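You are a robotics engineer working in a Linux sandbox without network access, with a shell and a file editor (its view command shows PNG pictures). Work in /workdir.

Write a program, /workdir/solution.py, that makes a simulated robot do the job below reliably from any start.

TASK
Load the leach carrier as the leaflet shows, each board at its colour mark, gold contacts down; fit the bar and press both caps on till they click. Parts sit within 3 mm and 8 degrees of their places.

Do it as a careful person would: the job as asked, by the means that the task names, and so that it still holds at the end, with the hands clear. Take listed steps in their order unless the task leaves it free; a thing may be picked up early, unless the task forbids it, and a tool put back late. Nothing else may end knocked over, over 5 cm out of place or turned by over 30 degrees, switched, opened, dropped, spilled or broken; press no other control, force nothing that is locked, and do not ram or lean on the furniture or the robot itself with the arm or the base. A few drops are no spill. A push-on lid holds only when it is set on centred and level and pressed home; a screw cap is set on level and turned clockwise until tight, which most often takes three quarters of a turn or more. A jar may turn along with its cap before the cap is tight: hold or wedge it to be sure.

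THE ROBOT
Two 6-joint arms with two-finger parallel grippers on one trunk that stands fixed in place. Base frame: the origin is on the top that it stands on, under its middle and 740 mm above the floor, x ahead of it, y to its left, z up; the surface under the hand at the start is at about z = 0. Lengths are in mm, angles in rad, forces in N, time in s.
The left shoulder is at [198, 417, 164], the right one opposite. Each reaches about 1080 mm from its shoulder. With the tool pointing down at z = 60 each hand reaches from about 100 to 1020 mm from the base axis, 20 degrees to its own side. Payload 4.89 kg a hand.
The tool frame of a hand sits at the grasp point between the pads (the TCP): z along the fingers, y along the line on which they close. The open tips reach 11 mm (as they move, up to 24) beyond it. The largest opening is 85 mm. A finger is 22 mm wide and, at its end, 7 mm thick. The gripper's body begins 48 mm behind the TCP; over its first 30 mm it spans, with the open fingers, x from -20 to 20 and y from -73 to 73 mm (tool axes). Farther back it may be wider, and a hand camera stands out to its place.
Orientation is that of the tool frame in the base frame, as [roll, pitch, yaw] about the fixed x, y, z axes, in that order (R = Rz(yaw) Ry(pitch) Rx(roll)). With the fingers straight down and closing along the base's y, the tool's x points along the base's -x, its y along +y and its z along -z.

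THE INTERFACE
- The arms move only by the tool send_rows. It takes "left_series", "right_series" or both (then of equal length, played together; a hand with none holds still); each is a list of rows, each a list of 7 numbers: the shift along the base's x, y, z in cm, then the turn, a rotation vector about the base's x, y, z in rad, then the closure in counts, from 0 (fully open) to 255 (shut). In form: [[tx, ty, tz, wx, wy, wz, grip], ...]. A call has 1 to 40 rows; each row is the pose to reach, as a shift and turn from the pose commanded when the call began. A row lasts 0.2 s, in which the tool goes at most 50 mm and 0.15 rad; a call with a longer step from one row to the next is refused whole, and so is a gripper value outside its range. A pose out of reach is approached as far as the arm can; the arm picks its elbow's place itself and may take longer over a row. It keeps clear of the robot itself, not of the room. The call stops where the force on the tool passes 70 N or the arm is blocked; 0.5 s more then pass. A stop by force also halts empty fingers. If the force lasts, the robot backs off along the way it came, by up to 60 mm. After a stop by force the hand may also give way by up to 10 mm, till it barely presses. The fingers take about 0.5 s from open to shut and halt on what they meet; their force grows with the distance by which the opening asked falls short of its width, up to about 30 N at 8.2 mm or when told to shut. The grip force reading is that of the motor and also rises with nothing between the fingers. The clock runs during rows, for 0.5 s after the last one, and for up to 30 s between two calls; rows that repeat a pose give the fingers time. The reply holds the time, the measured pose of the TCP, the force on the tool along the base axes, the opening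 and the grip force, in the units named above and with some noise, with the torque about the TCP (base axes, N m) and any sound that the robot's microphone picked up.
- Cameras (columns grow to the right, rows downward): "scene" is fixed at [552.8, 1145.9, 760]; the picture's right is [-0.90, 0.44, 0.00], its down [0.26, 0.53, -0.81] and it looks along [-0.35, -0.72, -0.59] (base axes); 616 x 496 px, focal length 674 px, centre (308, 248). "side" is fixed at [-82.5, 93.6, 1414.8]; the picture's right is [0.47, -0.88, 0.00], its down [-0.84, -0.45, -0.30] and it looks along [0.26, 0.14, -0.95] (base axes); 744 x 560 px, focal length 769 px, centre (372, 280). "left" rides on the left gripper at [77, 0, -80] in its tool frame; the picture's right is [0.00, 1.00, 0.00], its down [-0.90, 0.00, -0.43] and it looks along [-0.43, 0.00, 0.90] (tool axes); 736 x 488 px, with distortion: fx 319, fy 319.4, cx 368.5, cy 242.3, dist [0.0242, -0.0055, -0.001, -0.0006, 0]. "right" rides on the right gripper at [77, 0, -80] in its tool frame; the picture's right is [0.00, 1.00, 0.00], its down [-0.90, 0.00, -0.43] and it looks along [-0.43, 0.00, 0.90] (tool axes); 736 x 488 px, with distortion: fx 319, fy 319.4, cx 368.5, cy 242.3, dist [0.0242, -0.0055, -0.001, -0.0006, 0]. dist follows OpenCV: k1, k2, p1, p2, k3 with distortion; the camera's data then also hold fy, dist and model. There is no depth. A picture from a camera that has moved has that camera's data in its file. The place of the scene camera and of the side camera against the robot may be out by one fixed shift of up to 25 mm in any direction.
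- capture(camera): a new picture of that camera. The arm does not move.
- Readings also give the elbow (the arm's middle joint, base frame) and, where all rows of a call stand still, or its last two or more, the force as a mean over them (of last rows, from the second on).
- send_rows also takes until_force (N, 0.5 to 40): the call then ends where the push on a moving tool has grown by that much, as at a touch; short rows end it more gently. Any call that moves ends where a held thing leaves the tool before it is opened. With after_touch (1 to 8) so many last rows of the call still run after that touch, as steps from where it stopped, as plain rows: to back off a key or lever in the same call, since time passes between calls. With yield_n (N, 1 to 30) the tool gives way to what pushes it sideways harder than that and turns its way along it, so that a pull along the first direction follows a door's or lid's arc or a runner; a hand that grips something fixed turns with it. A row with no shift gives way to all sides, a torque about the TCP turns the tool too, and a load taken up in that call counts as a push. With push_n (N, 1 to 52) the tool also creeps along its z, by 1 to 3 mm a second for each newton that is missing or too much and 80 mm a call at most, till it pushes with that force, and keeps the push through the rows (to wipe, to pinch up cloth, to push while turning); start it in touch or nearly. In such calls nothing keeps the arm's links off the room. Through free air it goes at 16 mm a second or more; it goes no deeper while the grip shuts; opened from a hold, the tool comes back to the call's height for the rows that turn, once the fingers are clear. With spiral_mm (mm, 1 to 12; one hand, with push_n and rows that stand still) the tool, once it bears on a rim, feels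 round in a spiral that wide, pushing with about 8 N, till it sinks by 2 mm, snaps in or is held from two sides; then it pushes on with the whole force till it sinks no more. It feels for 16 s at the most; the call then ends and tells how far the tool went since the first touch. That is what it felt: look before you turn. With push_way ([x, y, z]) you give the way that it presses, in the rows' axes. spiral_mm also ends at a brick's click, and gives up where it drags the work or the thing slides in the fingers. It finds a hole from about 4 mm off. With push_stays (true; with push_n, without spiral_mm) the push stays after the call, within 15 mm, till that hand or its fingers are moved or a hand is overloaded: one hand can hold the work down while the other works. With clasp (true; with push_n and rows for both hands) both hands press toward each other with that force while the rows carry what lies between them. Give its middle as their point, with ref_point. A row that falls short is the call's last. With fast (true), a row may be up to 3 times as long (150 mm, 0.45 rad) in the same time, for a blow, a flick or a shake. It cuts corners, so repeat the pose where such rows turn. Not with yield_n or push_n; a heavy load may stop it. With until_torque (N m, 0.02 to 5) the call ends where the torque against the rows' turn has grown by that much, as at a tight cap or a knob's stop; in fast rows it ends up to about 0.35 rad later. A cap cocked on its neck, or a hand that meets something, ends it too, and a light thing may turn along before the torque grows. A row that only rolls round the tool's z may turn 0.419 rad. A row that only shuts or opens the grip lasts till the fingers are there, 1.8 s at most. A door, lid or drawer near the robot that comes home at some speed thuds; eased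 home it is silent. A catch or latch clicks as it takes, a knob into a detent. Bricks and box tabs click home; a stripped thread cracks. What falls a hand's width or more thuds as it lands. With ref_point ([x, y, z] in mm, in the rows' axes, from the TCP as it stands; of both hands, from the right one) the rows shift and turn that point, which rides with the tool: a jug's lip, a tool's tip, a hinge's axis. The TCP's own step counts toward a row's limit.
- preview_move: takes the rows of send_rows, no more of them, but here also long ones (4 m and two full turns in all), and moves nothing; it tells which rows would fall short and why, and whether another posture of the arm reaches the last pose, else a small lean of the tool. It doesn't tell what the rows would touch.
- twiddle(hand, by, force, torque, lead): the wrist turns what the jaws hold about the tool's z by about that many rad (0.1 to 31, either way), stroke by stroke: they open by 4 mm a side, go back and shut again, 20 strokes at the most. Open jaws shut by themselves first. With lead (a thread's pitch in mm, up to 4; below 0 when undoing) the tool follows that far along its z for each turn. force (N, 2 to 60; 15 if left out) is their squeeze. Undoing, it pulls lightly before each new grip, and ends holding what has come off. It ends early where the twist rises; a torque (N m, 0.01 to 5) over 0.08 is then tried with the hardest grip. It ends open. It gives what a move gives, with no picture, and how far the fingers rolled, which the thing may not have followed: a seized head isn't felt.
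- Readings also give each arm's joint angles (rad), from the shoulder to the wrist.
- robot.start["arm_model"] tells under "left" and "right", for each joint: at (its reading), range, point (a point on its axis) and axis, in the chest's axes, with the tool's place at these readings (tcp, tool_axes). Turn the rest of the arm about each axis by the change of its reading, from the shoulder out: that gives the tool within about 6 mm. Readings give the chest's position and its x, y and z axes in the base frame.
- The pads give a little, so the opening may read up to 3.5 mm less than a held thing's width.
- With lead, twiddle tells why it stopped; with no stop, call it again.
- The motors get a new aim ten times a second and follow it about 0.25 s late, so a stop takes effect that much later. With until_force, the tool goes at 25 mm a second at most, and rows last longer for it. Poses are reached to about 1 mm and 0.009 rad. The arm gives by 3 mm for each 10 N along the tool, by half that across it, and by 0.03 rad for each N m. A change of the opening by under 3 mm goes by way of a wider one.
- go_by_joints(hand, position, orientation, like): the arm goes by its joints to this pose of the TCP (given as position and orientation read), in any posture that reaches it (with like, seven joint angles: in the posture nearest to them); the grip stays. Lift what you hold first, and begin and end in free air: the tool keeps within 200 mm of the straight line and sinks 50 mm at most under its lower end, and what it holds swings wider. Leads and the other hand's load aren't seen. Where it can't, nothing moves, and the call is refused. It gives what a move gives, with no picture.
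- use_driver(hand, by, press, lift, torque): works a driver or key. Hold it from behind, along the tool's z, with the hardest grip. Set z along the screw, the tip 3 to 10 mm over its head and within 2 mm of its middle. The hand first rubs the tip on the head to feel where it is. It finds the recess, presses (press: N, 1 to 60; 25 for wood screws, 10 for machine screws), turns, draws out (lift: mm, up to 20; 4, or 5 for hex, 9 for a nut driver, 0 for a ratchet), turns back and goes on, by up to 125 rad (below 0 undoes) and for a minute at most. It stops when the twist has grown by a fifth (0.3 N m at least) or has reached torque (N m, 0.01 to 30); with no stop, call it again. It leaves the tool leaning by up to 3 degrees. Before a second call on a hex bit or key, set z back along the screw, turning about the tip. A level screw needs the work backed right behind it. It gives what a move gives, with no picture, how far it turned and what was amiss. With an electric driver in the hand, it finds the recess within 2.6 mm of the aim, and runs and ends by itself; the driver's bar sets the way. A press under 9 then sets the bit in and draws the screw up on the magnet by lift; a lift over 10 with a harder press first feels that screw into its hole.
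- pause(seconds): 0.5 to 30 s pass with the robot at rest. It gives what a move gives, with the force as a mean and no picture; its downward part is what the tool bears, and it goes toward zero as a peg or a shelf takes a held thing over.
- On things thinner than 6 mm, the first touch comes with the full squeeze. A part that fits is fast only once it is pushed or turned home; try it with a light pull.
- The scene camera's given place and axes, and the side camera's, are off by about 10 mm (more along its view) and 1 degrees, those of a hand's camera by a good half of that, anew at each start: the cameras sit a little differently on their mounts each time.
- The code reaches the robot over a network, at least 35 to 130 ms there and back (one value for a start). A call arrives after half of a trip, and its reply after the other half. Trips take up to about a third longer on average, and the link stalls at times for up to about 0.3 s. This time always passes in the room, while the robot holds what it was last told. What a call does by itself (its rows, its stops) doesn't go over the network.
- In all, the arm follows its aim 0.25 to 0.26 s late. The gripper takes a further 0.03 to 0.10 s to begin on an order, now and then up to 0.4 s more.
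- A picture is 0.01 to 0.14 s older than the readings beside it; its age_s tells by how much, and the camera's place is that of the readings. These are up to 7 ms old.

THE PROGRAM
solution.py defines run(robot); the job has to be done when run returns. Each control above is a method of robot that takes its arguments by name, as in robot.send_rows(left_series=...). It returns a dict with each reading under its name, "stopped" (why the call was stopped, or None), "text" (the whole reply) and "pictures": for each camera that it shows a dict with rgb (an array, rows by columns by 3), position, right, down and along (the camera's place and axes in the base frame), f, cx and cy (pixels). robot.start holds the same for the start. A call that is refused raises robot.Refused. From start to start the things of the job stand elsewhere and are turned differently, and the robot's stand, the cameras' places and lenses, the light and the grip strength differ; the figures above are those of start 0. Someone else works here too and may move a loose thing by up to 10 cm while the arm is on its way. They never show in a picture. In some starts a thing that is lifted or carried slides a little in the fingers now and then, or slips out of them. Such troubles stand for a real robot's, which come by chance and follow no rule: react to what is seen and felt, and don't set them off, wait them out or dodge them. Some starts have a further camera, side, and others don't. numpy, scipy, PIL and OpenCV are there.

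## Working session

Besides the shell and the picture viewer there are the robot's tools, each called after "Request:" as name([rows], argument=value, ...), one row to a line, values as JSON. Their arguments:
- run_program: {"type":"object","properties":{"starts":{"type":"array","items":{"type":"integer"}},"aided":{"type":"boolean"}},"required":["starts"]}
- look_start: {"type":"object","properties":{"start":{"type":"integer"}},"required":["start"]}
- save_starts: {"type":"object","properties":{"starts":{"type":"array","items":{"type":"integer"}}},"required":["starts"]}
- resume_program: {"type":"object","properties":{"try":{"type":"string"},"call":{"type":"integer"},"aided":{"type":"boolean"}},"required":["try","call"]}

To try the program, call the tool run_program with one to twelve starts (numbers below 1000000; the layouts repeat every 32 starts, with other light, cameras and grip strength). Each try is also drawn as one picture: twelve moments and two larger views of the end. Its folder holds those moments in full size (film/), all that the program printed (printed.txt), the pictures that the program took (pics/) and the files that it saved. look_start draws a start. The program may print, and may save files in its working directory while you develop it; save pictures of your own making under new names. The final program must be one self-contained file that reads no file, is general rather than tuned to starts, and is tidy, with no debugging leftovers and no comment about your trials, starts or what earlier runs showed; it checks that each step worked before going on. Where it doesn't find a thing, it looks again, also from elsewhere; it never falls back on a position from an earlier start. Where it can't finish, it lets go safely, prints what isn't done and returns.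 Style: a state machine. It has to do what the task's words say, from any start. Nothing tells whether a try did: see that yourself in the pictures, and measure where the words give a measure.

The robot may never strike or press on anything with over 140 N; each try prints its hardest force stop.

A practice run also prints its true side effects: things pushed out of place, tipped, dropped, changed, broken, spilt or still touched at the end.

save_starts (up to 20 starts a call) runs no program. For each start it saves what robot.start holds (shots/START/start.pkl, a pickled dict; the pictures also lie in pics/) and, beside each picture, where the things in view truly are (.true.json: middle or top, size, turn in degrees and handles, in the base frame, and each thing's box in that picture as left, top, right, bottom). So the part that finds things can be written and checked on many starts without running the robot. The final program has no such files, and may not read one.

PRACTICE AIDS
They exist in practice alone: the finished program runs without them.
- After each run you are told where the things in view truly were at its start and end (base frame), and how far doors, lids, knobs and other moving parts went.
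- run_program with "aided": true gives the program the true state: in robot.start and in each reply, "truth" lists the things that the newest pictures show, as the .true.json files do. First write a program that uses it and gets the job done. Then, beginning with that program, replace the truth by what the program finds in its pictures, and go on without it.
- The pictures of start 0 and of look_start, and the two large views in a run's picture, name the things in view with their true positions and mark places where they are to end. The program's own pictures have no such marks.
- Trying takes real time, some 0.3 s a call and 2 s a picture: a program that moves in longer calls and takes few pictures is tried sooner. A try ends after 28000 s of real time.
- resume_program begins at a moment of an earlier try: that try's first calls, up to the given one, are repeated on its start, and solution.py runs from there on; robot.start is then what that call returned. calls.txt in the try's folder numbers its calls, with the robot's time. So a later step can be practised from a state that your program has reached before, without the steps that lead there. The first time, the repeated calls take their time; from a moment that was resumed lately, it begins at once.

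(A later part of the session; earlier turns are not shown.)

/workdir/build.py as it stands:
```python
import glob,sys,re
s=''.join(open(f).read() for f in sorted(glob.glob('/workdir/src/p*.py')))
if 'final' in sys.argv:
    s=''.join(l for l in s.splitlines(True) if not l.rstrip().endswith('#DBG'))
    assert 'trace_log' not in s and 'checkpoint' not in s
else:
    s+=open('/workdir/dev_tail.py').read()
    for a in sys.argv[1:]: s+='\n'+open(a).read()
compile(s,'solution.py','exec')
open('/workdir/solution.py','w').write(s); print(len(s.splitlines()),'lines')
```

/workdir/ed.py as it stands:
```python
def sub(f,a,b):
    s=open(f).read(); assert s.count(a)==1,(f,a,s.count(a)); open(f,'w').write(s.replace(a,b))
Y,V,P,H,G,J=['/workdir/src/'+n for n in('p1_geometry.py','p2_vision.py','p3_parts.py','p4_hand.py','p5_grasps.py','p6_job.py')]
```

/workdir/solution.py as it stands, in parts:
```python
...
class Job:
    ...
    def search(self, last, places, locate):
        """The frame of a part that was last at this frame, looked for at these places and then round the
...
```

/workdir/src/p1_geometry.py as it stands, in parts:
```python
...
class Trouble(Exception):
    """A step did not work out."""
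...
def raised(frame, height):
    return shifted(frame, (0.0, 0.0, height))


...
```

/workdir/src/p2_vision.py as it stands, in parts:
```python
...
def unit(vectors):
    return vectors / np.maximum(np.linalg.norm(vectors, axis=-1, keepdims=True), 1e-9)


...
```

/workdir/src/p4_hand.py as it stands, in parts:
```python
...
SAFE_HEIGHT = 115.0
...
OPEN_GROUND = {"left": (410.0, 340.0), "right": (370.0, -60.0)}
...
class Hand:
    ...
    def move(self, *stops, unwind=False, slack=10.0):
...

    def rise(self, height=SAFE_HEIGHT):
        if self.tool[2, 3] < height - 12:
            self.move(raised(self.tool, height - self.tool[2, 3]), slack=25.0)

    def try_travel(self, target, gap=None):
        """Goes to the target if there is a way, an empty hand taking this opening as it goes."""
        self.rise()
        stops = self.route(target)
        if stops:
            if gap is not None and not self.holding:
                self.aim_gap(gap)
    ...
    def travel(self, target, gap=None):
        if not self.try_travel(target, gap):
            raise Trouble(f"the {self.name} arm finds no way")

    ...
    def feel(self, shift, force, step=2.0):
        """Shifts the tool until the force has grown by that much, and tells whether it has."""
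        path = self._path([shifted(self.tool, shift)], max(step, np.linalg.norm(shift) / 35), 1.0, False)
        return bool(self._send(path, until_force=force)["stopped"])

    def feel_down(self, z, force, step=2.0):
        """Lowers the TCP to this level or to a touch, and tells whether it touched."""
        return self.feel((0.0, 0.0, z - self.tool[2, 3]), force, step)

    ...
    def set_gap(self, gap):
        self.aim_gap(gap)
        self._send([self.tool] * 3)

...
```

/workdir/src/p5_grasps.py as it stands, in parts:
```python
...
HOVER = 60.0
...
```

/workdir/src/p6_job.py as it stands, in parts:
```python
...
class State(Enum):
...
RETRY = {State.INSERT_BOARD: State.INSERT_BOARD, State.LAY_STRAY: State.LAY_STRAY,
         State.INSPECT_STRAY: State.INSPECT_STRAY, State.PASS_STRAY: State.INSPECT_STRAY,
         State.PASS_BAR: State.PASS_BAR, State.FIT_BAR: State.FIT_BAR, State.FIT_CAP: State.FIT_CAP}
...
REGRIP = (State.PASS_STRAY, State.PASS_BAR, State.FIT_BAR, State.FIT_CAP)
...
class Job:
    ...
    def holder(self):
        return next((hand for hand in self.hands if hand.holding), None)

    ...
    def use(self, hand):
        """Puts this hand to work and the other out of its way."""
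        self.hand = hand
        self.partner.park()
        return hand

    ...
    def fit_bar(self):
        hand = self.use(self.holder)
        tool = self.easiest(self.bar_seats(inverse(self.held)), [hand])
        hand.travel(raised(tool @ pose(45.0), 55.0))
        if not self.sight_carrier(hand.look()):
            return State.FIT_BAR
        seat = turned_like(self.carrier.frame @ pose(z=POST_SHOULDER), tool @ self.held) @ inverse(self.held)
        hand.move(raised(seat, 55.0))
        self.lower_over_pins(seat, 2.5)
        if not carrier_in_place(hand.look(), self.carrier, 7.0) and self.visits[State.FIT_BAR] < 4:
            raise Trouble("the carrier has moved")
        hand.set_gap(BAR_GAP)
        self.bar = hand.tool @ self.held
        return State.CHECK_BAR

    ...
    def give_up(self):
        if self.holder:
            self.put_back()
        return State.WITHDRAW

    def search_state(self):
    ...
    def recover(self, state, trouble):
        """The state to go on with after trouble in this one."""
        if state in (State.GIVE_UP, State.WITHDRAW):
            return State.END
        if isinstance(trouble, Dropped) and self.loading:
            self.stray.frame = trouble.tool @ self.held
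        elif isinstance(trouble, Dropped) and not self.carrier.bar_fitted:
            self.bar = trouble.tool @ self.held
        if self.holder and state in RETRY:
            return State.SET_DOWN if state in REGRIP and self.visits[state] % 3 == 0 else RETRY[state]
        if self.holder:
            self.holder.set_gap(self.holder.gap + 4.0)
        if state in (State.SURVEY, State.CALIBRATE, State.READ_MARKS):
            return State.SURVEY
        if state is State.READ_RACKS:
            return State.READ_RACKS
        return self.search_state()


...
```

View /workdir/v/a.png

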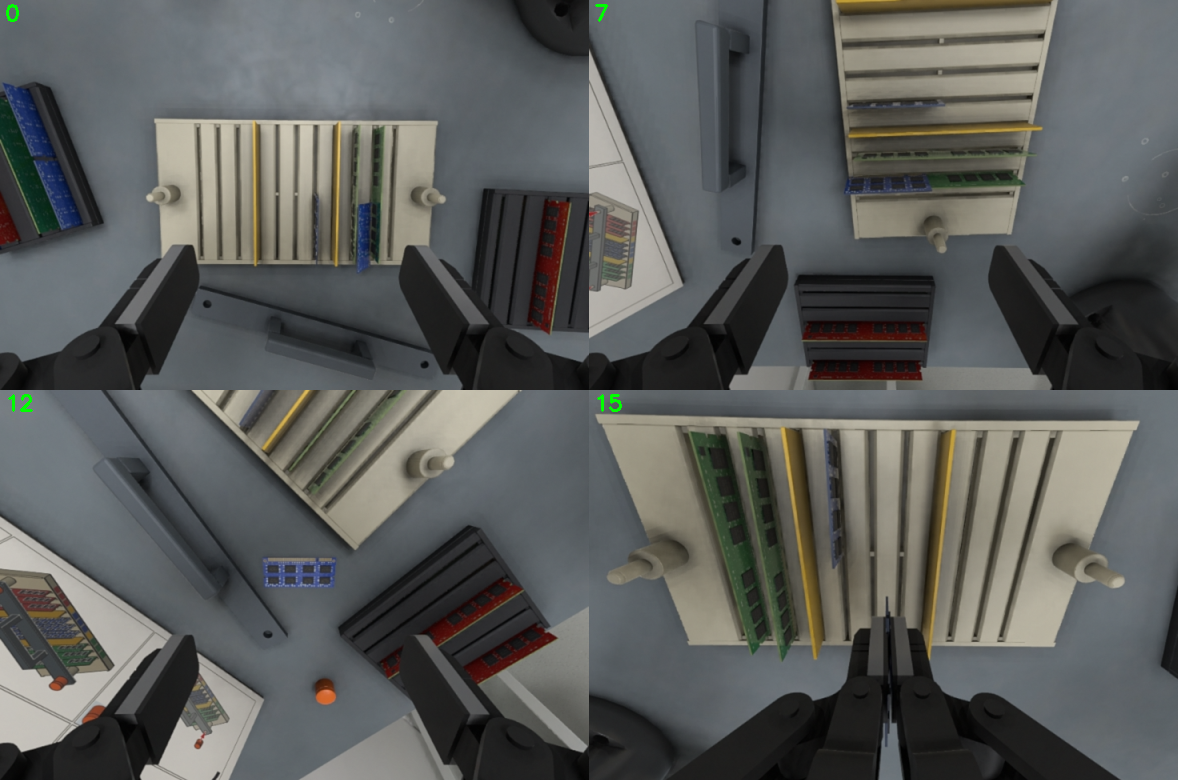

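```bash
cd /workdir && python3 - <<'E'
from ed import *
sub(H,'''    def rise(self, height=SAFE_HEIGHT):
        if self.tool[2, 3] < height - 12:
            self.move(raised(self.tool, height - self.tool[2, 3]), slack=25.0)
''','''    def rise(self, height=SAFE_HEIGHT):
        """Lifts the tool, slanting toward open ground if the arm cannot go straight up."""
        if self.tool[2, 3] < height - 12:
            self.move(raised(self.tool, height - self.tool[2, 3]), slack=np.inf)
        if self.tool[2, 3] < height - 25:
            away = np.array([*OPEN_GROUND[self.name] - self.tool[:2, 3], 0.0])
            self.feel(40.0 * unit(away) + (0, 0, height - self.tool[2, 3]), 3.0, 4.0)
        if self.tool[2, 3] < height - 25:
            raise Trouble(f"the {self.name} arm cannot rise")
''')
sub(J,'''        hand = self.use(self.holder)
        hand.try_travel(raised(hand.picked_at, HOVER))
        hand.feel_down(0.0, 3.0, 3.0)''','''        hand = self.use(self.holder)
        with suppress(Trouble):
            hand.travel(raised(hand.picked_at, HOVER))
        hand.feel_down(0.0, 3.0, 3.0)''')
sub(J,'''        if self.holder and state in RETRY:
            return State.SET_DOWN if state in REGRIP and self.visits[state] % 3 == 0 else RETRY[state]
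        if self.holder:
            self.holder.set_gap(self.holder.gap + 4.0)
''','''        if self.holder:
            stuck = state in REGRIP and self.visits[state] % 3 == 0
            return RETRY[state] if state in RETRY and not stuck else State.SET_DOWN
''')
E
grep -n "def unit" -A3 src/p1_geometry.py
```

```text
(no output)
```

```bash
cd /workdir && sed -n 30,290p src/p1_geometry.py
```

```text
PIN_TOP = 58.0

# A board's frame lies in the middle of its top edge, with x along it and y toward its chips.
BOARD_HEIGHT = 30.0
CONTACTS_HEIGHT = 4.0
BOARD_TOP = SLOT_FLOOR + BOARD_HEIGHT
BOARD_LENGTH = {"yellow": 140.0, "green": 133.35, "blue": 67.6, "red": 133.35}
HALF_SLOT_Y = 35.9
LOADING_ORDER = ("yellow", "green", "blue", "red")
SLOT_COLOURS = 3 * ["green"] + ["yellow"] + 3 * ["blue"] + ["yellow"] + 3 * ["red"]

BAR_HALF_LENGTH = 142.5
BAR_HALF_WIDTH = 15.0
BAR_THICKNESS = 8.0
BAR_HOLE_RADIUS = 4.8
HANDLE_TOP = 48.0
HANDLE_WIDTH = 14.0
# The plate, the handle and its legs, each as its middle and its half size in the bar's frame.
BAR_BLOCKS = np.array([((0, 0, 4), (142.5, 15, 4)), ((0, 0, 42), (55, 7, 6)), ((-49, 0, 22), (6, 7, 14)), ((49, 0, 22), (6, 7, 14))])
CAP_RADIUS = 11.0
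CAP_HEIGHT = 16.0

# The robot.
ARM_BASE = {"left": np.array([60.0, 420.0]), "right": np.array([60.0, -420.0])}
MAST = np.array([0.0, 0.0])
SHOULDER_HEIGHT = 164.0
WRIST_OFFSET = 127.0
WRIST_LENGTH = 242.0
CAMERA_LEAN = 0.445
FULL_GAP = 85.0
BENCH_GREY = np.array([108.0, 111.0, 115.0])
BENCH_MIDDLE = np.array([270.0, 130.0, 0.0])
WORK_AREA = ((20.0, 620.0), (-400.0, 660.0))
CAP_AREA = ((-20.0, 720.0), (-460.0, 720.0))


class Trouble(Exception):
    """A step did not work out."""


def pose(x=0.0, y=0.0, z=0.0, yaw=0.0, pitch=0.0, roll=0.0):
    result = np.eye(4)
    result[:3, :3] = Rotation.from_euler("xyz", [roll, pitch, yaw]).as_matrix()
    result[:3, 3] = x, y, z
    return result


def twist(vector):
    """The pose for a rotation vector followed by a shift."""
    result = np.eye(4)
    result[:3, :3] = Rotation.from_rotvec(vector[:3]).as_matrix()
    result[:3, 3] = vector[3:]
    return result


def shifted(frame, shift):
    result = frame.copy()
    result[:3, 3] += shift
    return result


def raised(frame, height):
    return shifted(frame, (0.0, 0.0, height))


def inverse(frame):
    return np.linalg.inv(frame)


def apply(frame, points):
    return np.asarray(points, float) @ frame[:3, :3].T + frame[:3, 3]


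def turn_between(start, end):
    return Rotation.from_matrix(end[:3, :3] @ start[:3, :3].T).as_rotvec()


def heading(frame):
    """The yaw of a frame, read from its y axis."""
    return np.arctan2(-frame[0, 1], frame[1, 1])


def wrap(angle):
    return (angle + np.pi) % (2 * np.pi) - np.pi


def distance(a, b):
    return float(np.linalg.norm(np.asarray(a)[:2] - np.asarray(b)[:2]))


def lattice(xs, ys, zs):
    """All points with these coordinates, as an n x 3 array."""
    return np.stack(np.meshgrid(xs, ys, zs, indexing="ij"), -1).reshape(-1, 3).astype(float)


def circle(count):
    angles = np.arange(count) * 2 * np.pi / count
    return np.stack([np.cos(angles), np.sin(angles), np.zeros(count)], 1)


BOARD_FACE = pose(z=-BOARD_HEIGHT / 2, roll=-np.pi / 2)     # in a board's frame: its middle, y toward its contacts
FINGERS_DOWN = pose(yaw=np.pi, roll=np.pi)
HALF_TURN = pose(yaw=np.pi)
CAMERA_ON_TOOL = pose(77.0, 0.0, -80.0, pitch=-CAMERA_LEAN) @ pose(yaw=np.pi / 2)


def tool_pose(x, y, z, yaw=0.0, pitch=0.0):
    """A tool pointing down, its camera behind it as seen along yaw."""
    return pose(x, y, z, yaw, pitch) @ FINGERS_DOWN


def tip_reach(gap):
    """How far the fingertips stand beyond the TCP at this opening."""
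    return 24.0 - 13.0 * (max(gap, 0.0) / FULL_GAP) ** 2.5


FINGERTIPS = (0.0, 0.0, tip_reach(0.0))


def lowest_tip(tool):
    """The level of the lowest corner of the shut fingertips."""
    return apply(tool, np.add(FINGERTIPS, [(-11, 0, 0), (11, 0, 0)]))[:, 2].min()


@dataclass(eq=False)
class Berth:
    """The room for one board in a tray."""
    tray: "Tray"
    x: float
    y: float
    colour: str
    chips: int = 1
    filled: bool = False

    @property
    def length(self):
        return BOARD_LENGTH[self.colour]

    @property
    def frame(self):
        return self.tray.frame @ pose(self.x, self.y, BOARD_TOP, -self.chips * np.pi / 2)


@dataclass(eq=False)
class Stray:
    """A board that is in no berth, at the frame where it was last known to be."""
    colour: str
    frame: np.ndarray
    toppled: bool = False       # it may have come to rest upside down
    misses: int = 0             # searches in a row that have not found it

    @property
    def length(self):
        return BOARD_LENGTH[self.colour]

    @property
    def centre(self):
        return apply(self.frame, (0.0, 0.0, -BOARD_HEIGHT / 2))


@dataclass(eq=False)
class Tray:
    frame: np.ndarray
    slots: int
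    is_carrier: bool = False
    berths: list = field(default_factory=list)
    bar_fitted: bool = False

    @property
    def pitch(self):
        return CARRIER_PITCH if self.is_carrier else RACK_PITCH

    @property
    def slot_xs(self):
        return (np.arange(self.slots) - (self.slots - 1) / 2) * self.pitch

    @property
    def half_length(self):
        return CARRIER_HALF_LENGTH if self.is_carrier else self.slots * RACK_PITCH / 2

    @property
    def centre(self):
        return self.frame[:3, 3]

    def covers(self, points, margin=0.0):
        local = np.abs(apply(inverse(self.frame), points))
        return (local[..., 0] < self.half_length + margin) & (local[..., 1] < TRAY_HALF_WIDTH + margin)

    def blocks(self, lean=0.0):
        """What stands on the tray, as boxes (lowest corner, highest corner) in its frame."""
        boxes = [((b.x - 2 - lean, b.y - b.length / 2 - 1, TRAY_TOP), (b.x + 2 + lean, b.y + b.length / 2 + 1, BOARD_TOP))
                 for b in self.berths if b.filled]
        if self.is_carrier:
            boxes += [((x - 12, -12, TRAY_TOP), (x + 12, 12, PIN_TOP + 6)) for x in (-POST_X, POST_X)]
        if self.bar_fitted:
            boxes += [((-145, -17, POST_SHOULDER), (145, 17, POST_SHOULDER + BAR_THICKNESS)),
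                      ((-57, -8, POST_SHOULDER), (57, 8, POST_SHOULDER + HANDLE_TOP))]
        return boxes

    def in_sight(self, eye, points):
        """Which points nothing on the tray hides from the eye, all in the tray's frame."""
        clear = np.ones(len(points), bool)
        rays = eye - points
        rays[np.abs(rays) < 1e-6] = 1e-6
        for low, high in self.blocks(lean=2.0):
            a, b = (np.array(low) - points) / rays, (np.array(high) - points) / rays
            enter, leave = np.minimum(a, b).max(1), np.maximum(a, b).min(1)
            clear &= (enter > leave) | (leave <= 0)
        return clear

    def hides(self, eye, point):
        return not self.in_sight(apply(inverse(self.frame), eye), apply(inverse(self.frame), [point]))[0]


def ground_level(points, trays):
    return TRAY_TOP * np.any([tray.covers(points) for tray in trays], 0)


def highest_support(points, trays):
    """The highest level that something near each point offers to a thing that lies across the trays."""
    level = ground_level(points, trays)
    for tray in trays:
        local = apply(inverse(tray.frame), points)[..., None, :2]
        boxes = np.reshape(tray.blocks(), (-1, 2, 3))
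        near = np.all((local > boxes[:, 0, :2] - 10) & (local < boxes[:, 1, :2] + 10), -1)
        level = np.maximum(level, np.max(near * boxes[:, 1, 2], -1, initial=0.0))
    return level


def obstructed(points, trays):
    """Whether any of these points lies in the bench, in a tray or in what stands on one."""
    for tray in trays:
        local = apply(inverse(tray.frame), points)
        if any(np.all((local > low) & (local < high), 1).any() for low, high in tray.blocks()):
            return True
    return bool(np.any(points[:, 2] < ground_level(points, trays)))


def fingers_fit(tool, gap, trays):
    """Whether there is room for both fingers at this opening, with nothing in the way between them."""
    points = []
    for up in (1, 4, 8, 14, 20, 30, 42):
        half = gap / 2 + min(7 + 1.2 * up, 10 + 0.45 * up)
        points.append(lattice(np.linspace(-11, 11, 8), np.linspace(-half, half, 2 + int(half)), [tip_reach(gap) - up]))
    return not obstructed(apply(tool, np.concatenate(points)), trays)


def berths_of(tray, x, colour):
    ys = (-HALF_SLOT_Y, HALF_SLOT_Y) if colour == "blue" else (0.0,)
    return [Berth(tray, x, y, colour) for y in ys]


def new_carrier(frame):
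    carrier = Tray(frame, len(SLOT_COLOURS), is_carrier=True)
    for x, colour in zip(carrier.slot_xs, SLOT_COLOURS):
        carrier.berths += berths_of(carrier, x, colour)
    return carrier
```

```bash
cd /workdir && python3 build.py final && awk 'length>120{print FILENAME": "FNR": "length}' solution.py | wc -l; awk 'length>120{print length}' solution.py | sort -n | uniq -c; python3 -m pyflakes solution.py 2>&1 | head; python3 - <<'E'
import ast,re
s=open('/workdir/solution.py').read(); t=ast.parse(s)
names=[]
for n in ast.walk(t):
    if isinstance(n,(ast.FunctionDef,ast.ClassDef)): names.append(n.name)
for n in t.body:
    if isinstance(n,ast.Assign):
        for x in ast.walk(n.targets[0]):
            if isinstance(x,ast.Name): names.append(x.id)
for k in names:
    c=len(re.findall(r'\b'+k+r'\b',s))
    if c<2 and not k.startswith('__') and not re.search(r'\b'+k.upper()+r' = auto',s): print('unused',k)
# unused locals
for f in ast.walk(t):
    if isinstance(f,ast.FunctionDef):
        st={x.id for x in ast.walk(f) if isinstance(x,ast.Name) and isinstance(x.ctx,ast.Store)}|{a.arg for a in f.args.args}
        ld={x.id for x in ast.walk(f) if isinstance(x,ast.Name) and isinstance(x.ctx,ast.Load)}
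        u=st-ld-{'_','self'}
        if u: print(f.name,u)
E
```

```text
2433 lines
29
      3 121
      5 122
      4 124
      5 125
      1 126
      1 127
      2 128
      1 129
      1 130
      1 131
      1 132
      1 133
      1 134
      2 135
python3.13: No module named pyflakes
unused BAR_HALF_LENGTH
plan {'cost'}
```

```bash
cd /workdir && grep -n "def unit" -A3 src/*.py; for f in src/p*.py; do grep -n '' $f | awk -v f=$f '{l=$0; sub(/^[0-9]+:/,"",l); if (length(l)>120 && l !~ /#DBG$/) print substr(f,5,2)":"$0}'; done
```

```text
src/p2_vision.py:60:def unit(vectors):
src/p2_vision.py-61-    return vectors / np.maximum(np.linalg.norm(vectors, axis=-1, keepdims=True), 1e-9)
src/p2_vision.py-62-
src/p2_vision.py-63-
p1:48:BAR_BLOCKS = np.array([((0, 0, 4), (142.5, 15, 4)), ((0, 0, 42), (55, 7, 6)), ((-49, 0, 22), (6, 7, 14)), ((49, 0, 22), (6, 7, 14))])
p1:220:        boxes = [((b.x - 2 - lean, b.y - b.length / 2 - 1, TRAY_TOP), (b.x + 2 + lean, b.y + b.length / 2 + 1, BOARD_TOP))
p2:14:        self.reported[:3, :3] = Rotation.from_matrix(np.stack([picture[k] for k in ("right", "down", "along")], 1)).as_matrix()
p2:289:    for span, with_slots, softness in ((reach, False, 1.5), (reach / 2, False, 0.7), (2.5, True, 0.5), (1.5, True, 0.25)):
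p3:9:    excess = {"yellow": np.minimum(red, 1.6 * green - 0.3 * red) - 2 * blue, "green": green - 1.2 * np.maximum(red, blue),
p3:118:    rough = max((attempt(heading(rack.frame) + turn) for turn in np.radians(np.arange(-90, 90, 2.0))), key=lambda r: r[0])
p3:237:        self.weights = cv2.GaussianBlur(np.where(filled, trust, np.where(top.valid & (alike == 0), doubt, 0.0)), (0, 0), 1.0)
p3:255:    for spread, fineness, kept in zip(np.geomspace(1.0, 0.04, 24), [0] * 8 + [1] * 10 + [2] * 6, np.geomspace(200, 20, 24)):
p3:305:    rims = np.array([np.r_[lattice(np.linspace(-x, x, 24), [-y, y], [0.0]), lattice([-x, x], np.linspace(-y, y, 12), [0.0])]
p3:352:            score = min(depth[a], depth[b]) - np.log(rgb.max(1)).std() - 2 * max(np.mean(chroma(rgb) / rgb.max(1)) - 0.15, 0)
p3:373:    rims = Edges.join([(BAR_HOLE_RADIUS * circle(32) + (x, 0, BAR_THICKNESS), circle(32), "slot") for x in (-POST_X, POST_X)])
p3:407:        self.lines = [np.dstack([cv2.GaussianBlur(cv2.dilate(layer, np.ones((reach, reach))), (0, 0), blur) for layer in lines])
p3:441:        doubled = [cv2.GaussianBlur(sketch.edges * turn(2 * sketch.direction), (0, 0), 5.0) for turn in (np.sin, np.cos)]
p3:442:        weights = (sketch.edges * np.hypot(*doubled) * cv2.dilate(sketch.grey, np.ones((7, 7))) * top.near(point, radius + 60)).ravel()
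p3:443:        cells = np.unravel_index(random.choice(len(weights), count, p=(weights + 1e-12) / np.sum(weights + 1e-12)), top.valid.shape)
p3:447:        spots = np.c_[random.uniform(-140, 140, count), random.choice([-1, 1], count) * BAR_HALF_WIDTH, np.full(count, BAR_THICKNESS)]
p3:449:        levels = np.where(np.abs(angles[:, 0]) > 1, BAR_HALF_WIDTH, 0.0) + random.choice([0.0, 0.0, TRAY_TOP, BOARD_TOP], count)
p3:451:        seeds.append(np.c_[top.eye + rays * ((levels + offsets[:, 2] - top.eye[2]) / rays[:, 2])[:, None] - offsets, angles])
p4:116:                between = pose(yaw=start_yaw + share * (end_yaw - start_yaw)) @ twist([*share * lean, 0, 0, 0]) @ upright
p4:131:        rise, fall = ([raised(p, SAFE_HEIGHT - p[2, 3])] if p[2, 3] < SAFE_HEIGHT - 25 else [] for p in (self.tool, target))
p4:225:        self._send([shifted(self.tool, spot - self.tool[:3, 3]) for spot in (*spots, spots[0])], push_n=force, push_way=[0, 0, -1])
p5:25:PLATE_GRASPS = [pose(x, yaw=yaw) @ tool_pose(0.0, 0.0, tip_reach(BAR_THICKNESS) - 16.0) for x in (-26.0, 26.0) for yaw in (0.0, np.pi)]
p5:113:    tools = [lying @ pose(yaw=yaw) @ tool_pose(offset, 0.0, 11 * np.sin(EDGE_LEAN), 0.0, EDGE_LEAN) @ pose(z=-tip_reach(EDGE_GAP))
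p6:128:        return sum(distance(apply(tool, FINGERTIPS), apply(other, FINGERTIPS)) < 10 and abs(tool[:3, 1] @ other[:3, 1]) > 0.8
p6:172:            yield from itertools.islice(self.views([viewpoint(spot, yaw + turn, 520, 0.2) for turn in (0, 0.5, -0.5)]), 1)
p6:234:        return np.abs(apply(before, ends) - apply(self.carrier.frame, ends)).max() < 3.0 and self.use(hand).try_travel(view.tool)
p6:532:        return np.mean(own | (ground_level(points, self.trays) > 0) | (self.ground.pick(self.ground.bareness(), points) > 0))
p6:641:        if np.all(np.abs(on_carrier[:3, 3] - (0, 0, POST_SHOULDER)) < (8.0, 6.0, 4.0)) and abs(on_carrier[0, 0]) > 0.999:
p6:722:        tool = self.easiest(self.bar_seats(BAR_GRASP), cost=lambda tool: np.linalg.norm(turn_between(self.hand.tool, tool)))
```

```bash
cd /workdir && cp -r src src_old45 && sed -n 1,167p src/p2_vision.py
```

```text
# ---------------------------------------------------------------------------------------------
# Cameras and edge fitting

class View:
    """A picture from a hand camera. mount is the camera's measured error against the place that it reports."""

    def __init__(self, picture, tool, gap, mount=None, gains=1.0):
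        self.lens, self.tool, self.gap = picture, tool, gap
        self.rgb = np.asarray(picture["rgb"], np.float32) * gains
        self.grey = self.rgb[..., :2].mean(2)
        self.reported = pose(*picture["position"])
        self.reported[:3, :3] = Rotation.from_matrix(np.stack([picture[k] for k in ("right", "down", "along")], 1)).as_matrix()
        self.margin = 10.0 if mount is None else 3.0
        self.remount(np.zeros(6) if mount is None else mount)

    def remount(self, mount):
        self.frame = self.reported @ twist(mount)
        self.eye = self.frame[:3, 3]

    def project(self, points):
        local = (np.asarray(points, float) - self.eye) @ self.frame[:3, :3]
        depth = np.maximum(local[..., 2], 1e-3)
        x, y = np.clip(local[..., 0] / depth, -2, 2), np.clip(local[..., 1] / depth, -2, 2)
        k1, k2, p1, p2, k3 = self.lens.get("dist", np.zeros(5))
        r2 = x * x + y * y
        gain = 1 + r2 * (k1 + r2 * (k2 + r2 * k3))
        x, y = x * gain + 2 * p1 * x * y + p2 * (r2 + 2 * x * x), y * gain + p1 * (r2 + 2 * y * y) + 2 * p2 * x * y
        return np.stack([self.lens["cx"] + self.lens["f"] * x,
                         self.lens["cy"] + self.lens.get("fy", self.lens["f"]) * y], -1)

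    def shows(self, points, border=6.0):
        """Which points fall within the picture and are not behind the gripper."""
        to_tool = inverse(self.tool)
        eye, local = apply(to_tool, self.eye), apply(to_tool, points)
        tip, half, m = tip_reach(self.gap), self.gap / 2, self.margin
        pixels, size = self.project(points), np.array(self.grey.shape[::-1])
        seen = np.all((pixels > border) & (pixels < size - 1 - border), -1)
        for x in (13.0, 0.0, -13.0):
            share = (eye[0] - x) / np.maximum(eye[0] - local[..., 0], 1e-3)
            y = np.abs(eye[1] + share * (local[..., 1] - eye[1]))
            z = eye[2] + share * (local[..., 2] - eye[2])
            finger = (z < tip + m) & (y > half - m) & (y < half + 14 + m)
            linkage = (z < tip - 34 + m) & (y < half + 55 + m) & (y > half - 25 - m)
            seen &= (share > 1) | ~(finger | linkage | (z < -44 + m))
        return seen

    def sample(self, points, image=None):
        return read_pixels(self.rgb if image is None else image, self.project(points))


def read_pixels(image, pixels):
    """The image's values at an array of pixel places (n x 2 or n x m x 2)."""
    grid = pixels.astype(np.float32).reshape(pixels.shape[0], -1, 2)
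    values = cv2.remap(image, grid, None, cv2.INTER_CUBIC, borderMode=cv2.BORDER_REPLICATE)
    return values.reshape(pixels.shape[:-1] + image.shape[2:])


def unit(vectors):
    return vectors / np.maximum(np.linalg.norm(vectors, axis=-1, keepdims=True), 1e-9)


def chroma(rgb):
    return np.ptp(rgb, axis=-1)


def colour_masks(rgb, least_saturation=0.42):
    """For each colour of the job, which of these values have it."""
    hsv = cv2.cvtColor(np.clip(rgb, 0, 255).astype(np.float32).reshape(-1, 1, 3), cv2.COLOR_RGB2HSV)
    hue, saturation, value = (hsv[..., k].reshape(rgb.shape[:-1]) for k in range(3))
    vivid = (saturation > least_saturation) & (saturation * value > np.minimum(14, 50 * least_saturation))
    return {"yellow": vivid & (hue > 34) & (hue < 62) & (saturation > 0.55),
            "green": vivid & (hue > 85) & (hue < 175),
            "blue": vivid & (hue > 210) & (hue < 265),
            "red": vivid & ((hue > 340) | (hue < 22)) & (saturation > 0.27),
            "orange": vivid & (hue > 6) & (hue < 32) & (saturation > 0.55)}


@dataclass
class Edges:
    """Points on a thing's level edges, with normals toward the brighter side and a kind each."""
    points: np.ndarray
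    normals: np.ndarray
    kinds: np.ndarray

    @staticmethod
    def join(parts):
        """parts holds (points, normal or normals, kind)."""
        return Edges(np.concatenate([p for p, _, _ in parts]),
                     np.concatenate([np.broadcast_to(np.asarray(n, float), p.shape) for p, n, _ in parts]),
                     np.concatenate([np.full(len(p), kind) for p, _, kind in parts]))

    def __getitem__(self, chosen):
        return Edges(self.points[chosen], self.normals[chosen], self.kinds[chosen])


class Trace:
    """Where a view shows the edges that lie within reach (mm) of their expected places."""

    def __init__(self, view, frame, edges, reach):
        self.view = view
        edges = edges[view.shows(apply(frame, edges.points))]
        self.expected = edges.kinds
        self.edges, self.pixels, self.across, self.scale = edges, np.zeros((0, 2)), np.zeros((0, 2)), np.zeros(0)
        if len(edges.kinds):
            self._search(frame, reach)

    def _search(self, frame, reach):
        view, edges = self.view, self.edges
        pixels = view.project(apply(frame, edges.points))
        along = unit(view.project(apply(frame, edges.points + np.cross(edges.normals, (0, 0, 1.0)))) - pixels)
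        across = along[:, ::-1] * (-1, 1)
        scale = np.sum(across * (view.project(apply(frame, edges.points + edges.normals)) - pixels), 1)
        across, scale = across * np.sign(scale)[:, None], np.abs(scale)
        limit = np.clip(reach * scale, 2.0, 45.0)
        offsets = np.arange(-limit.max() - 1, limit.max() + 1.01, 0.25)
        lines = pixels[:, None] + offsets[None, :, None] * across[:, None]
        profile = np.mean([read_pixels(view.grey, lines + k * along[:, None]) for k in (-1.2, 0, 1.2)], 0)
        slope, offsets = profile[:, 6:] - profile[:, :-6], offsets[3:-3]
        inner = np.where(np.abs(offsets[1:-1]) <= limit[:, None], slope[:, 1:-1], 0)
        peaks = (inner >= slope[:, :-2]) & (inner > slope[:, 2:]) & (inner > 0.3 * inner.max(1, keepdims=True))
        # A slot's mouth is the outermost of the steps that lead down into the slot.
        outermost = peaks.shape[1] - np.argmax(peaks[:, ::-1], 1)
        best = np.where(edges.kinds == "slot", outermost, np.argmax(inner * peaks, 1) + 1)
        rows = np.arange(len(best))
        a, b, c = slope[rows, best - 1], slope[rows, best], slope[rows, best + 1]
        offset = offsets[best] + 0.25 * np.clip((a - c) / np.minimum(2 * (a - 2 * b + c), -1e-6), -1, 1)
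        found = peaks.any(1) & (b > 2.0 + 0.035 * np.abs(profile).max(1))
        self.edges, self.across, self.scale = edges[found], across[found], scale[found]
        self.pixels = (pixels + offset[:, None] * across)[found]

    def errors(self, frame):
        """How far (mm) each found edge lies from where this frame puts it."""
        return np.sum((self.view.project(apply(frame, self.edges.points)) - self.pixels) * self.across, 1) / self.scale

    def support(self, frame, kind, tolerance=0.8):
        """The number of points of this kind that agree with the frame, and their share."""
        agree = np.abs(self.errors(frame)) < np.maximum(tolerance, 0.8 / self.scale)
        count = int(np.sum(agree & (self.edges.kinds == kind)))
        return count, count / max(np.sum(self.expected == kind), 1)


def slid(frame, step):
    """The frame moved within its own xy plane; the turn is given as mm at 100 mm."""
    return frame @ pose(step[0], step[1], 0.0, step[2] / 100)


def fit_flat(trace, frame, softness):
    """The frame, slid and turned to match the trace best."""
    def errors(step):
        return np.r_[trace.errors(slid(frame, step)), 0.02 * step]
    return slid(frame, least_squares(errors, np.zeros(3), loss="cauchy", f_scale=softness).x)


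def fit_mount(traces, frame, mount, softness):
    """The flat frame and the camera's mounting error that match the traces best."""
    def errors(x):
        for trace in traces:
            trace.view.remount(x[3:] * scales)
        return np.concatenate([t.errors(slid(frame, x[:3])) for t in traces] + [0.02 * x[3:]])
    scales = np.array([0.002, 0.002, 0.002, 1.0, 1.0, 1.0])
    best = least_squares(errors, np.r_[np.zeros(3), mount / scales], loss="cauchy", f_scale=softness).x
    errors(best)
    return slid(frame, best[:3]), best[3:] * scales
```

```bash
cd /workdir && sed -n 230,370p src/p2_vision.py; sed -n 344,500p src/p3_parts.py
```

```text
            body = cv2.blur(turned[..., :2], (width, length))
            inside = body[..., 1] / np.maximum(body[..., 0], 1e-3)
            flanks = []
            for axis, size, span in ((0, (width, rim), length), (1, (rim, length), width)):
                strip = cv2.blur(turned[..., :2], size)
                level = np.where(strip[..., 0] > 0.15, strip[..., 1] / np.maximum(strip[..., 0], 1e-3), np.nan)
                for sign in (-1, 1):
                    flanks.append(np.nan_to_num(inside - np.roll(level, sign * (span + rim + 2) // 2, axis), nan=0.2))
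            score = np.min(flanks, 0) + np.mean(flanks, 0)
            score[(body[..., 0] < 0.6) | (turned[..., 2] < 0.5)] = -9
            _, value, _, spot = cv2.minMaxLoc(score)
            column, row = cv2.invertAffineTransform(warp) @ (spot[0] - 0.5 * (1 - width % 2),
                                                             spot[1] - 0.5 * (1 - length % 2), 1)
            x, y = self.points[0, 0, :2] + self.step * np.array([row, column])
            return value, angle, pose(x, y, 0.0, -angle)

        rough = max((attempt(a) for a in np.radians(np.arange(0, 180, 6))), key=lambda r: r[0])
        score, _, frame = max((attempt(rough[1] + a) for a in np.radians([-3, -1.5, 0, 1.5, 3])), key=lambda r: r[0])
        return score, frame


def around(point, radius):
    return (point[0] - radius, point[0] + radius), (point[1] - radius, point[1] + radius)


# ---------------------------------------------------------------------------------------------
# The carrier

def carrier_edges(carrier, frame, view, with_slots):
    """The edges of the carrier that the view can show if the carrier lies at this frame."""
    xs, ys = np.arange(-136.0, 137.0, 4.0), np.arange(-68.0, 69.0, 4.0)
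    eye, parts = apply(inverse(frame), view.eye), []
    for s in (-1, 1):
        # The ends are bevelled: a steep view shows the bevel's foot, a flat one its top.
        steep = CARRIER_HALF_LENGTH - s * eye[0] < 0.6 * (eye[2] - TRAY_TOP)
        x, z = (CARRIER_HALF_LENGTH + 1.5, TRAY_TOP - 2.5) if steep else (CARRIER_HALF_LENGTH, TRAY_TOP)
        parts.append((lattice([s * x], ys, [z]), (-s, 0, 0), "red end" if s > 0 else "green end"))
        parts.append((lattice(xs, [s * TRAY_HALF_WIDTH], [TRAY_TOP]), (0, -s, 0), "rail"))
        if with_slots:
            mouths = lattice(carrier.slot_xs + s * SLOT_HALF_MOUTH, np.linspace(-62, 62, 16), [TRAY_TOP])
            parts.append((mouths, (s, 0, 0), "slot"))
    edges = Edges.join(parts)
    return edges[carrier.in_sight(eye, edges.points)]


def carrier_is_confirmed(trace, frame, slot_share=0.55):
    """Whether enough edges are in view and all kinds agree with the frame, which a shift by a slot would not."""
    counts = {}
    for kind, least, tolerance in (("rail", 0.7, 0.8), ("red end", 0.4, 1.2), ("green end", 0.4, 1.2),
                                   ("slot", slot_share, 0.8)):
        counts[kind], share = trace.support(frame, kind, tolerance)
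        if share < least and np.sum(trace.expected == kind) >= 10:
            return False
    return counts["rail"] >= 8 and (counts["slot"] >= 30 or counts["red end"] + counts["green end"] >= 12)


def fit_carrier(view, carrier, guess, reach=6.0):
    """The carrier's exact frame near the guess, or None if the view doesn't show it there."""
    frame = guess
    for span, with_slots, softness in ((reach, False, 1.5), (reach / 2, False, 0.7), (2.5, True, 0.5), (1.5, True, 0.25)):
        trace = Trace(view, frame, carrier_edges(carrier, frame, view, with_slots), span)
        frame = fit_flat(trace, frame, softness)
    trace_log("fit", np.round(frame[:2, 3], 2), round(np.degrees(heading(frame)), 2), [(k, n, round(s, 2)) for k in ("rail", "red end", "green end", "slot") for n, s in [trace.support(frame, k)]])  #DBG
    near = distance(frame[:3, 3], guess[:3, 3]) < reach + 4
    return frame if near and carrier_is_confirmed(trace, frame) else None


def carrier_in_place(view, carrier, reach):
    """Whether the carrier's long sides are still within reach of where they were, as far as the view can tell."""
    trace = Trace(view, carrier.frame, carrier_edges(carrier, carrier.frame, view, False), reach)
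    if np.sum(trace.expected == "rail") < 8:
        return True
    trace_log("in place", trace.support(fit_flat(trace, carrier.frame, 1.0), "rail", 1.0), np.sum(trace.expected == "rail"))  #DBG
    return trace.support(fit_flat(trace, carrier.frame, 1.0), "rail", 1.0)[1] > 0.5


def turned_like(frame, other):
    """The frame, turned by half a turn if that brings it nearer to the other."""
    return frame if frame[:3, 0] @ other[:3, 0] >= 0 else frame @ HALF_TURN


def spot_carrier(view, carrier, point, radius):
    """A rough frame for the carrier, its middle within radius of the point; or None."""
    top = TopView(view, TRAY_TOP, around(point, radius + 180), 3.0)
    cream = cv2.morphologyEx(top.warmth() * top.valid, cv2.MORPH_CLOSE, np.ones((5, 5)))
    score, frame = top.best_box(cream, (CARRIER_HALF_LENGTH, TRAY_HALF_WIDTH), top.near(point, radius))
    trace_log("spot", round(score, 2), np.round(frame[:2, 3], 1), round(np.degrees(heading(frame)), 1))  #DBG
    return turned_like(frame, carrier.frame) if score > 0.4 else None


def mark_evidence(view, carrier):
    """Above zero if the marks on a side face show red toward the carrier's x, below zero if green."""
    eye = apply(inverse(carrier.frame), view.eye)
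    if abs(eye[1]) < TRAY_HALF_WIDTH + 0.1 * eye[2]:
        return 0.0
    evidence = 0.0
    for x, colour in zip(carrier.slot_xs, SLOT_COLOURS):
        points = apply(carrier.frame, lattice(x + np.arange(-5.0, 6.0), [np.sign(eye[1]) * TRAY_HALF_WIDTH],
                                              np.arange(4.0, 14.0)))
        if colour in ("red", "green") and view.shows(points).all():
            masks = colour_masks(view.sample(points))
            evidence += np.sign(x) * (masks["red"].mean() - masks["green"].mean())
    return evidence


def calibrate_camera(views, carrier):
    """The camera's mounting error and the carrier's frame from several views of it, or None."""
    def refine(group, frame, mount, stages):
        for span, with_slots, softness in stages:
            traces = [Trace(view, frame, carrier_edges(carrier, frame, view, with_slots), span) for view in group]
            frame, mount = fit_mount(traces, frame, mount, softness)
        return [trace for trace in traces if carrier_is_confirmed(trace, frame, 0.3)], frame, mount

    close = [(5, False, 1.0), (2.5, True, 0.5), (1.5, True, 0.3)]
    found = []
    for view in views:
        rough = spot_carrier(view, carrier, carrier.centre, 45)
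        if rough is not None:
            found += refine([view], rough, np.zeros(6), [(15, False, 2.5)] + close)[0]
    if not found:
        return None
    frame, mount = carrier.frame, np.zeros(6)
    for softness in (20.0, 3.0, 0.5):
        frame, mount = fit_mount(found, frame, mount, softness)
    for view in views:
        view.remount(mount)
    confirmed, frame, mount = refine(views, frame, mount, [(8, False, 1.0)] + close)
    trace_log("calibrated", len(found), len(confirmed), np.round(mount, 4).tolist(), np.round(frame[:2, 3], 2), round(np.degrees(heading(frame)), 2), [round(np.median(np.abs(t.errors(frame))), 2) for t in confirmed])  #DBG
    return (mount, frame) if len(confirmed) >= 3 else None


def white_balance(views, carrier):
    """Gains for the three channels that give the bench round the carrier its usual grey."""
    ring = apply(carrier.frame, lattice(np.arange(-200.0, 201, 8), np.arange(-140.0, 141, 8), [0.0]))
    ring = ring[~carrier.covers(ring, 15.0)]
    values = np.concatenate([view.sample(ring[view.shows(ring)]) for view in views])
    return (BENCH_GREY / np.median(values, 0)).astype(np.float32)
    holes = sorted(map(tuple, holes), key=lambda hole: -depth[hole])[:60]
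    best, frame = 0.1, None
    for a, b in itertools.combinations(holes, 2):
        span = top.points[a] - top.points[b]
        if abs(np.linalg.norm(span) - 2 * POST_X) < 7:
            guess = pose(*(top.points[a] + top.points[b])[:2] / 2, 0.0, np.arctan2(span[1], span[0]))
            plate = apply(guess, lattice(np.r_[-116:-84:4, 88:117:4], [-9.0, 0.0, 9.0], [BAR_THICKNESS]))
            rgb = view.sample(plate[view.shows(plate)]) + 10 if view.shows(plate).any() else np.eye(3) + 1
            score = min(depth[a], depth[b]) - np.log(rgb.max(1)).std() - 2 * max(np.mean(chroma(rgb) / rgb.max(1)) - 0.15, 0)
            if score > best:
                trace_log("holes", np.round(guess[:2, 3]), round(np.degrees(heading(guess))), round(depth[a], 2), round(depth[b], 2), round(score, 2))  #DBG
                best, frame = score, guess
    return frame


def measure_bar(view, guess):
    """The bar's exact frame near the guess, from the rims of its holes; or None."""
    centres = []
    for x in (-POST_X, POST_X):
        points = apply(guess, lattice(x + np.arange(-16.0, 16.1, 0.5), np.arange(-16.0, 16.1, 0.5), [BAR_THICKNESS]))
        level = np.log(view.sample(points, view.grey).clip(0) + 10).reshape(65, 65)
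        disc = cv2.circle(np.ones((29, 29), np.float32), (14, 14), round(2 * BAR_HOLE_RADIUS), 0.0, -1)
        _, match, _, (column, row) = cv2.minMaxLoc(cv2.matchTemplate(level, disc, cv2.TM_CCOEFF_NORMED))
        centres.append(points[(row + 14) * 65 + column + 14])
        trace_log("hole match", round(match, 2), np.round(centres[-1], 1))  #DBG
        if match < 0.6 or not view.shows(centres[-1]):
            return None
    span = centres[1] - centres[0]
    frame = pose(*np.mean(centres, 0)[:2], guess[2, 3], np.arctan2(span[1], span[0]))
    rims = Edges.join([(BAR_HOLE_RADIUS * circle(32) + (x, 0, BAR_THICKNESS), circle(32), "slot") for x in (-POST_X, POST_X)])
    for reach in (2.0, 1.2):
        trace = Trace(view, frame, rims, reach)
        frame = fit_flat(trace, frame, 0.4)
    trace_log("bar", np.round(frame[:2, 3], 2), round(np.degrees(heading(frame)), 2), round(np.linalg.norm(span), 1), trace.support(frame, "slot"), round(np.median(trace.errors(frame)), 2))  #DBG
    return frame if abs(np.linalg.norm(span) - 2 * POST_X) < 4 and trace.support(frame, "slot")[1] > 0.5 else None


def bar_outline(spacing):
    """Points along the edges of the bar's blocks, each with the normals of the two faces that meet there."""
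    rows = []
    for (middle, half), axis in itertools.product(BAR_BLOCKS, range(3)):
        along, first, second = np.roll(np.eye(3), -axis, 0)
        count = round(2 * half[axis] / spacing)
        for share, a, b in itertools.product((np.arange(count) + 0.5) / max(count, 1) * 2 - 1, (-1, 1), (-1, 1)):
            rows.append((middle + half * (share * along + a * first + b * second), a * first, b * second))
    return np.array(rows).transpose(1, 0, 2)


class Sketch:
    """A view redrawn on one level as lines of each direction, and as the places that are as grey as the bar."""
    LEVEL = 20.0
    WAYS = 16

    def __init__(self, view, area):
        self.top = top = TopView(view, self.LEVEL, area, 1.0)
        level = top.against_bench(top.rgb.max(2))
        self.grey = cv2.blur(((chroma(top.rgb) < 5 + 0.2 * top.rgb.max(2)) & (level > -0.9) & (level < 0.4)
                              & (top.warmth() < 0.5)).astype(np.float32), (3, 3))
        slopes = np.gradient(cv2.GaussianBlur(level, (0, 0), 0.6))
        strength = np.hypot(*slopes)
        self.direction = np.arctan2(slopes[0], -slopes[1])
        self.edges = np.tanh(strength / 0.05) * top.valid * (strength > 0.6 * cv2.dilate(strength, np.ones((3, 3))))
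        lines = [self.edges * np.cos(self.direction - way * np.pi / self.WAYS) ** 12 for way in range(self.WAYS)]
        self.lines = [np.dstack([cv2.GaussianBlur(cv2.dilate(layer, np.ones((reach, reach))), (0, 0), blur) for layer in lines])
                      for reach, blur in ((5, 2.0), (3, 1.0), (1, 0.6))]

    def match(self, places, axes, outline, fineness):
        """For each pose of the bar, how well the view shows the edges that face it."""
        points, first, second = (part @ axes.transpose(0, 2, 1) for part in outline)
        points = points + places[:, None]
        rays, cells = self.top.eye - points, self.top.cells(points)
        shown = (np.maximum(np.sum(rays * first, 2), np.sum(rays * second, 2)) > 0) & self.top.valid[cells]
        along = self.top.places(points + np.cross(first, second)) - self.top.places(points)
        ways = np.round(np.arctan2(along[..., 1], along[..., 0]) * self.WAYS / np.pi).astype(int) % self.WAYS
        merit = self.lines[fineness][(*cells, ways)] + self.grey[self.top.cells(points - 3.0 * (first + second))] - 1
        return np.mean(merit * shown, 1) / 0.75


def locate_bar(trays, views, point, radius=SEARCH_RADIUS):
    """The frame of the bar within radius of the point, however it lies; or None."""
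    random, outlines = np.random.default_rng(0), [bar_outline(spacing) for spacing in (24.0, 12.0, 6.0)]
    plate_halves = [(outlines[0][0, :, 2] <= BAR_THICKNESS) & (side * outlines[0][0, :, 0] > 0) for side in (-1, 1)]
    sketches = [Sketch(view, around(point, radius + 160)) for view in views]

    def judge(poses, fineness):
        axes = Rotation.from_euler("xyz", poses[:, 3:]).as_matrix()
        merit = np.mean([sketch.match(poses[:, :3], axes, outlines[fineness], fineness) for sketch in sketches], 0)
        points = poses[:, None, :3] + outlines[0][0] @ axes.transpose(0, 2, 1)
        sunk = np.max(ground_level(points, trays) - points[..., 2], 1)
        clearance = points[..., 2] - highest_support(points, trays)
        afloat = np.max([clearance[:, half].min(1) for half in plate_halves], 0)
        return merit - 0.03 * (np.clip(sunk - 0.5, 0, None) + np.clip(afloat - 0.5, 0, 8))

    # Each first guess lays one of the plate's long edges along a straight line in a view.
    seeds = []
    for sketch in sketches:
        top, count = sketch.top, 6000
        doubled = [cv2.GaussianBlur(sketch.edges * turn(2 * sketch.direction), (0, 0), 5.0) for turn in (np.sin, np.cos)]
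        weights = (sketch.edges * np.hypot(*doubled) * cv2.dilate(sketch.grey, np.ones((7, 7))) * top.near(point, radius + 60)).ravel()
        cells = np.unravel_index(random.choice(len(weights), count, p=(weights + 1e-12) / np.sum(weights + 1e-12)), top.valid.shape)
        angles = np.c_[random.choice([0.0, -1.76, 1.76], count) + 0.15 * random.normal(size=count), np.zeros(count),
                       np.arctan2(*doubled)[cells] / 2]
        axes = Rotation.from_euler("xyz", angles).as_matrix()
        spots = np.c_[random.uniform(-140, 140, count), random.choice([-1, 1], count) * BAR_HALF_WIDTH, np.full(count, BAR_THICKNESS)]
        offsets = np.einsum("nij,nj->ni", axes, spots)
        levels = np.where(np.abs(angles[:, 0]) > 1, BAR_HALF_WIDTH, 0.0) + random.choice([0.0, 0.0, TRAY_TOP, BOARD_TOP], count)
        rays = top.points[cells] - top.eye
        seeds.append(np.c_[top.eye + rays * ((levels + offsets[:, 2] - top.eye[2]) / rays[:, 2])[:, None] - offsets, angles])
    best = evolve(np.concatenate(seeds), judge, (6.0, 6.0, 4.0, 0.15, 0.03, 0.025))
    trace_log("fallen bar", np.round(best[:3], 1), np.round(np.degrees(best[3:]), 1), np.round([judge(best[None], k)[0] for k in range(3)], 2))  #DBG
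    return pose(*best[:3], *best[:2:-1]) if judge(best[None], 1)[0] > 0.44 else None


def spot_caps(view, trays):
    """Rough places of the round orange things of a cap's size that stand on the bare bench."""
    top = TopView(view, 0.7 * CAP_HEIGHT, CAP_AREA, 1.5)
    orange = colour_masks(top.rgb)["orange"] & top.valid
    _, _, stats, middles = cv2.connectedComponentsWithStats(orange.astype(np.uint8))
    bare, bright, places = top.bareness(), orange & (top.against_bench(top.rgb[..., 0]) > 0.15), []
    for (_, _, width, height, area), (column, row) in zip(stats[1:], middles[1:]):
        place = top.points[0, 0] * (1, 1, 0) + (top.step * row, top.step * column, 0.0)
        size = area * top.step ** 2 / (np.pi * CAP_RADIUS ** 2)
        free = not any(tray.covers(place) or tray.hides(view.eye, place + (0, 0, 0.7 * CAP_HEIGHT)) for tray in trays)
        if free and 0.45 < size < 2.2 and max(width, height) * top.step < 45:
            ring = top.near(place, 34) & ~top.near(place, 22) & top.valid
            trace_log("cap?", np.round(place), round(size, 2), round(bare[ring].mean(), 2), round(bright[top.near(place, 10)].mean(), 2))  #DBG
            if bare[ring].mean() > 0.4 and bright[top.near(place, 10)].mean() > 0.3:
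                places.append((abs(size - 1.2) - 2 * bare[ring].mean(), place))
    return [place for _, place in sorted(places, key=lambda entry: entry[0])]


def measure_cap(view, guess):
    """The middle of the foot of an upright cap near the guess, from its outline; or None."""
    def outline(place):
        rims = np.concatenate([place + CAP_RADIUS * circle(48) + (0, 0, z) for z in (0.0, CAP_HEIGHT)])
        moments = cv2.moments(cv2.convexHull(view.project(rims).astype(np.float32)))
        return np.array([moments["m10"], moments["m01"]]) / moments["m00"], moments["m00"]

    orange = cv2.morphologyEx(colour_masks(view.rgb)["orange"].astype(np.uint8), cv2.MORPH_CLOSE, np.ones((3, 3)))
    _, _, stats, middles = cv2.connectedComponentsWithStats(orange)
    middle, area = outline(guess)
    blobs = [k for k in range(1, len(stats)) if stats[k, cv2.CC_STAT_AREA] > 0.5 * area]
    if not blobs:
        return None
    blob = min(blobs, key=lambda k: np.linalg.norm(middles[k] - middle))
    shift = least_squares(lambda s: outline(guess + (*s, 0.0))[0] - middles[blob], np.ones(2), diff_step=0.2).x
    place = guess + (*shift, 0.0)
    size = stats[blob, cv2.CC_STAT_AREA] / outline(place)[1]
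    trace_log("cap", np.round(place, 2), round(size, 2))  #DBG
    return place if np.linalg.norm(shift) < 15 and 0.8 < size < 1.2 else None
```

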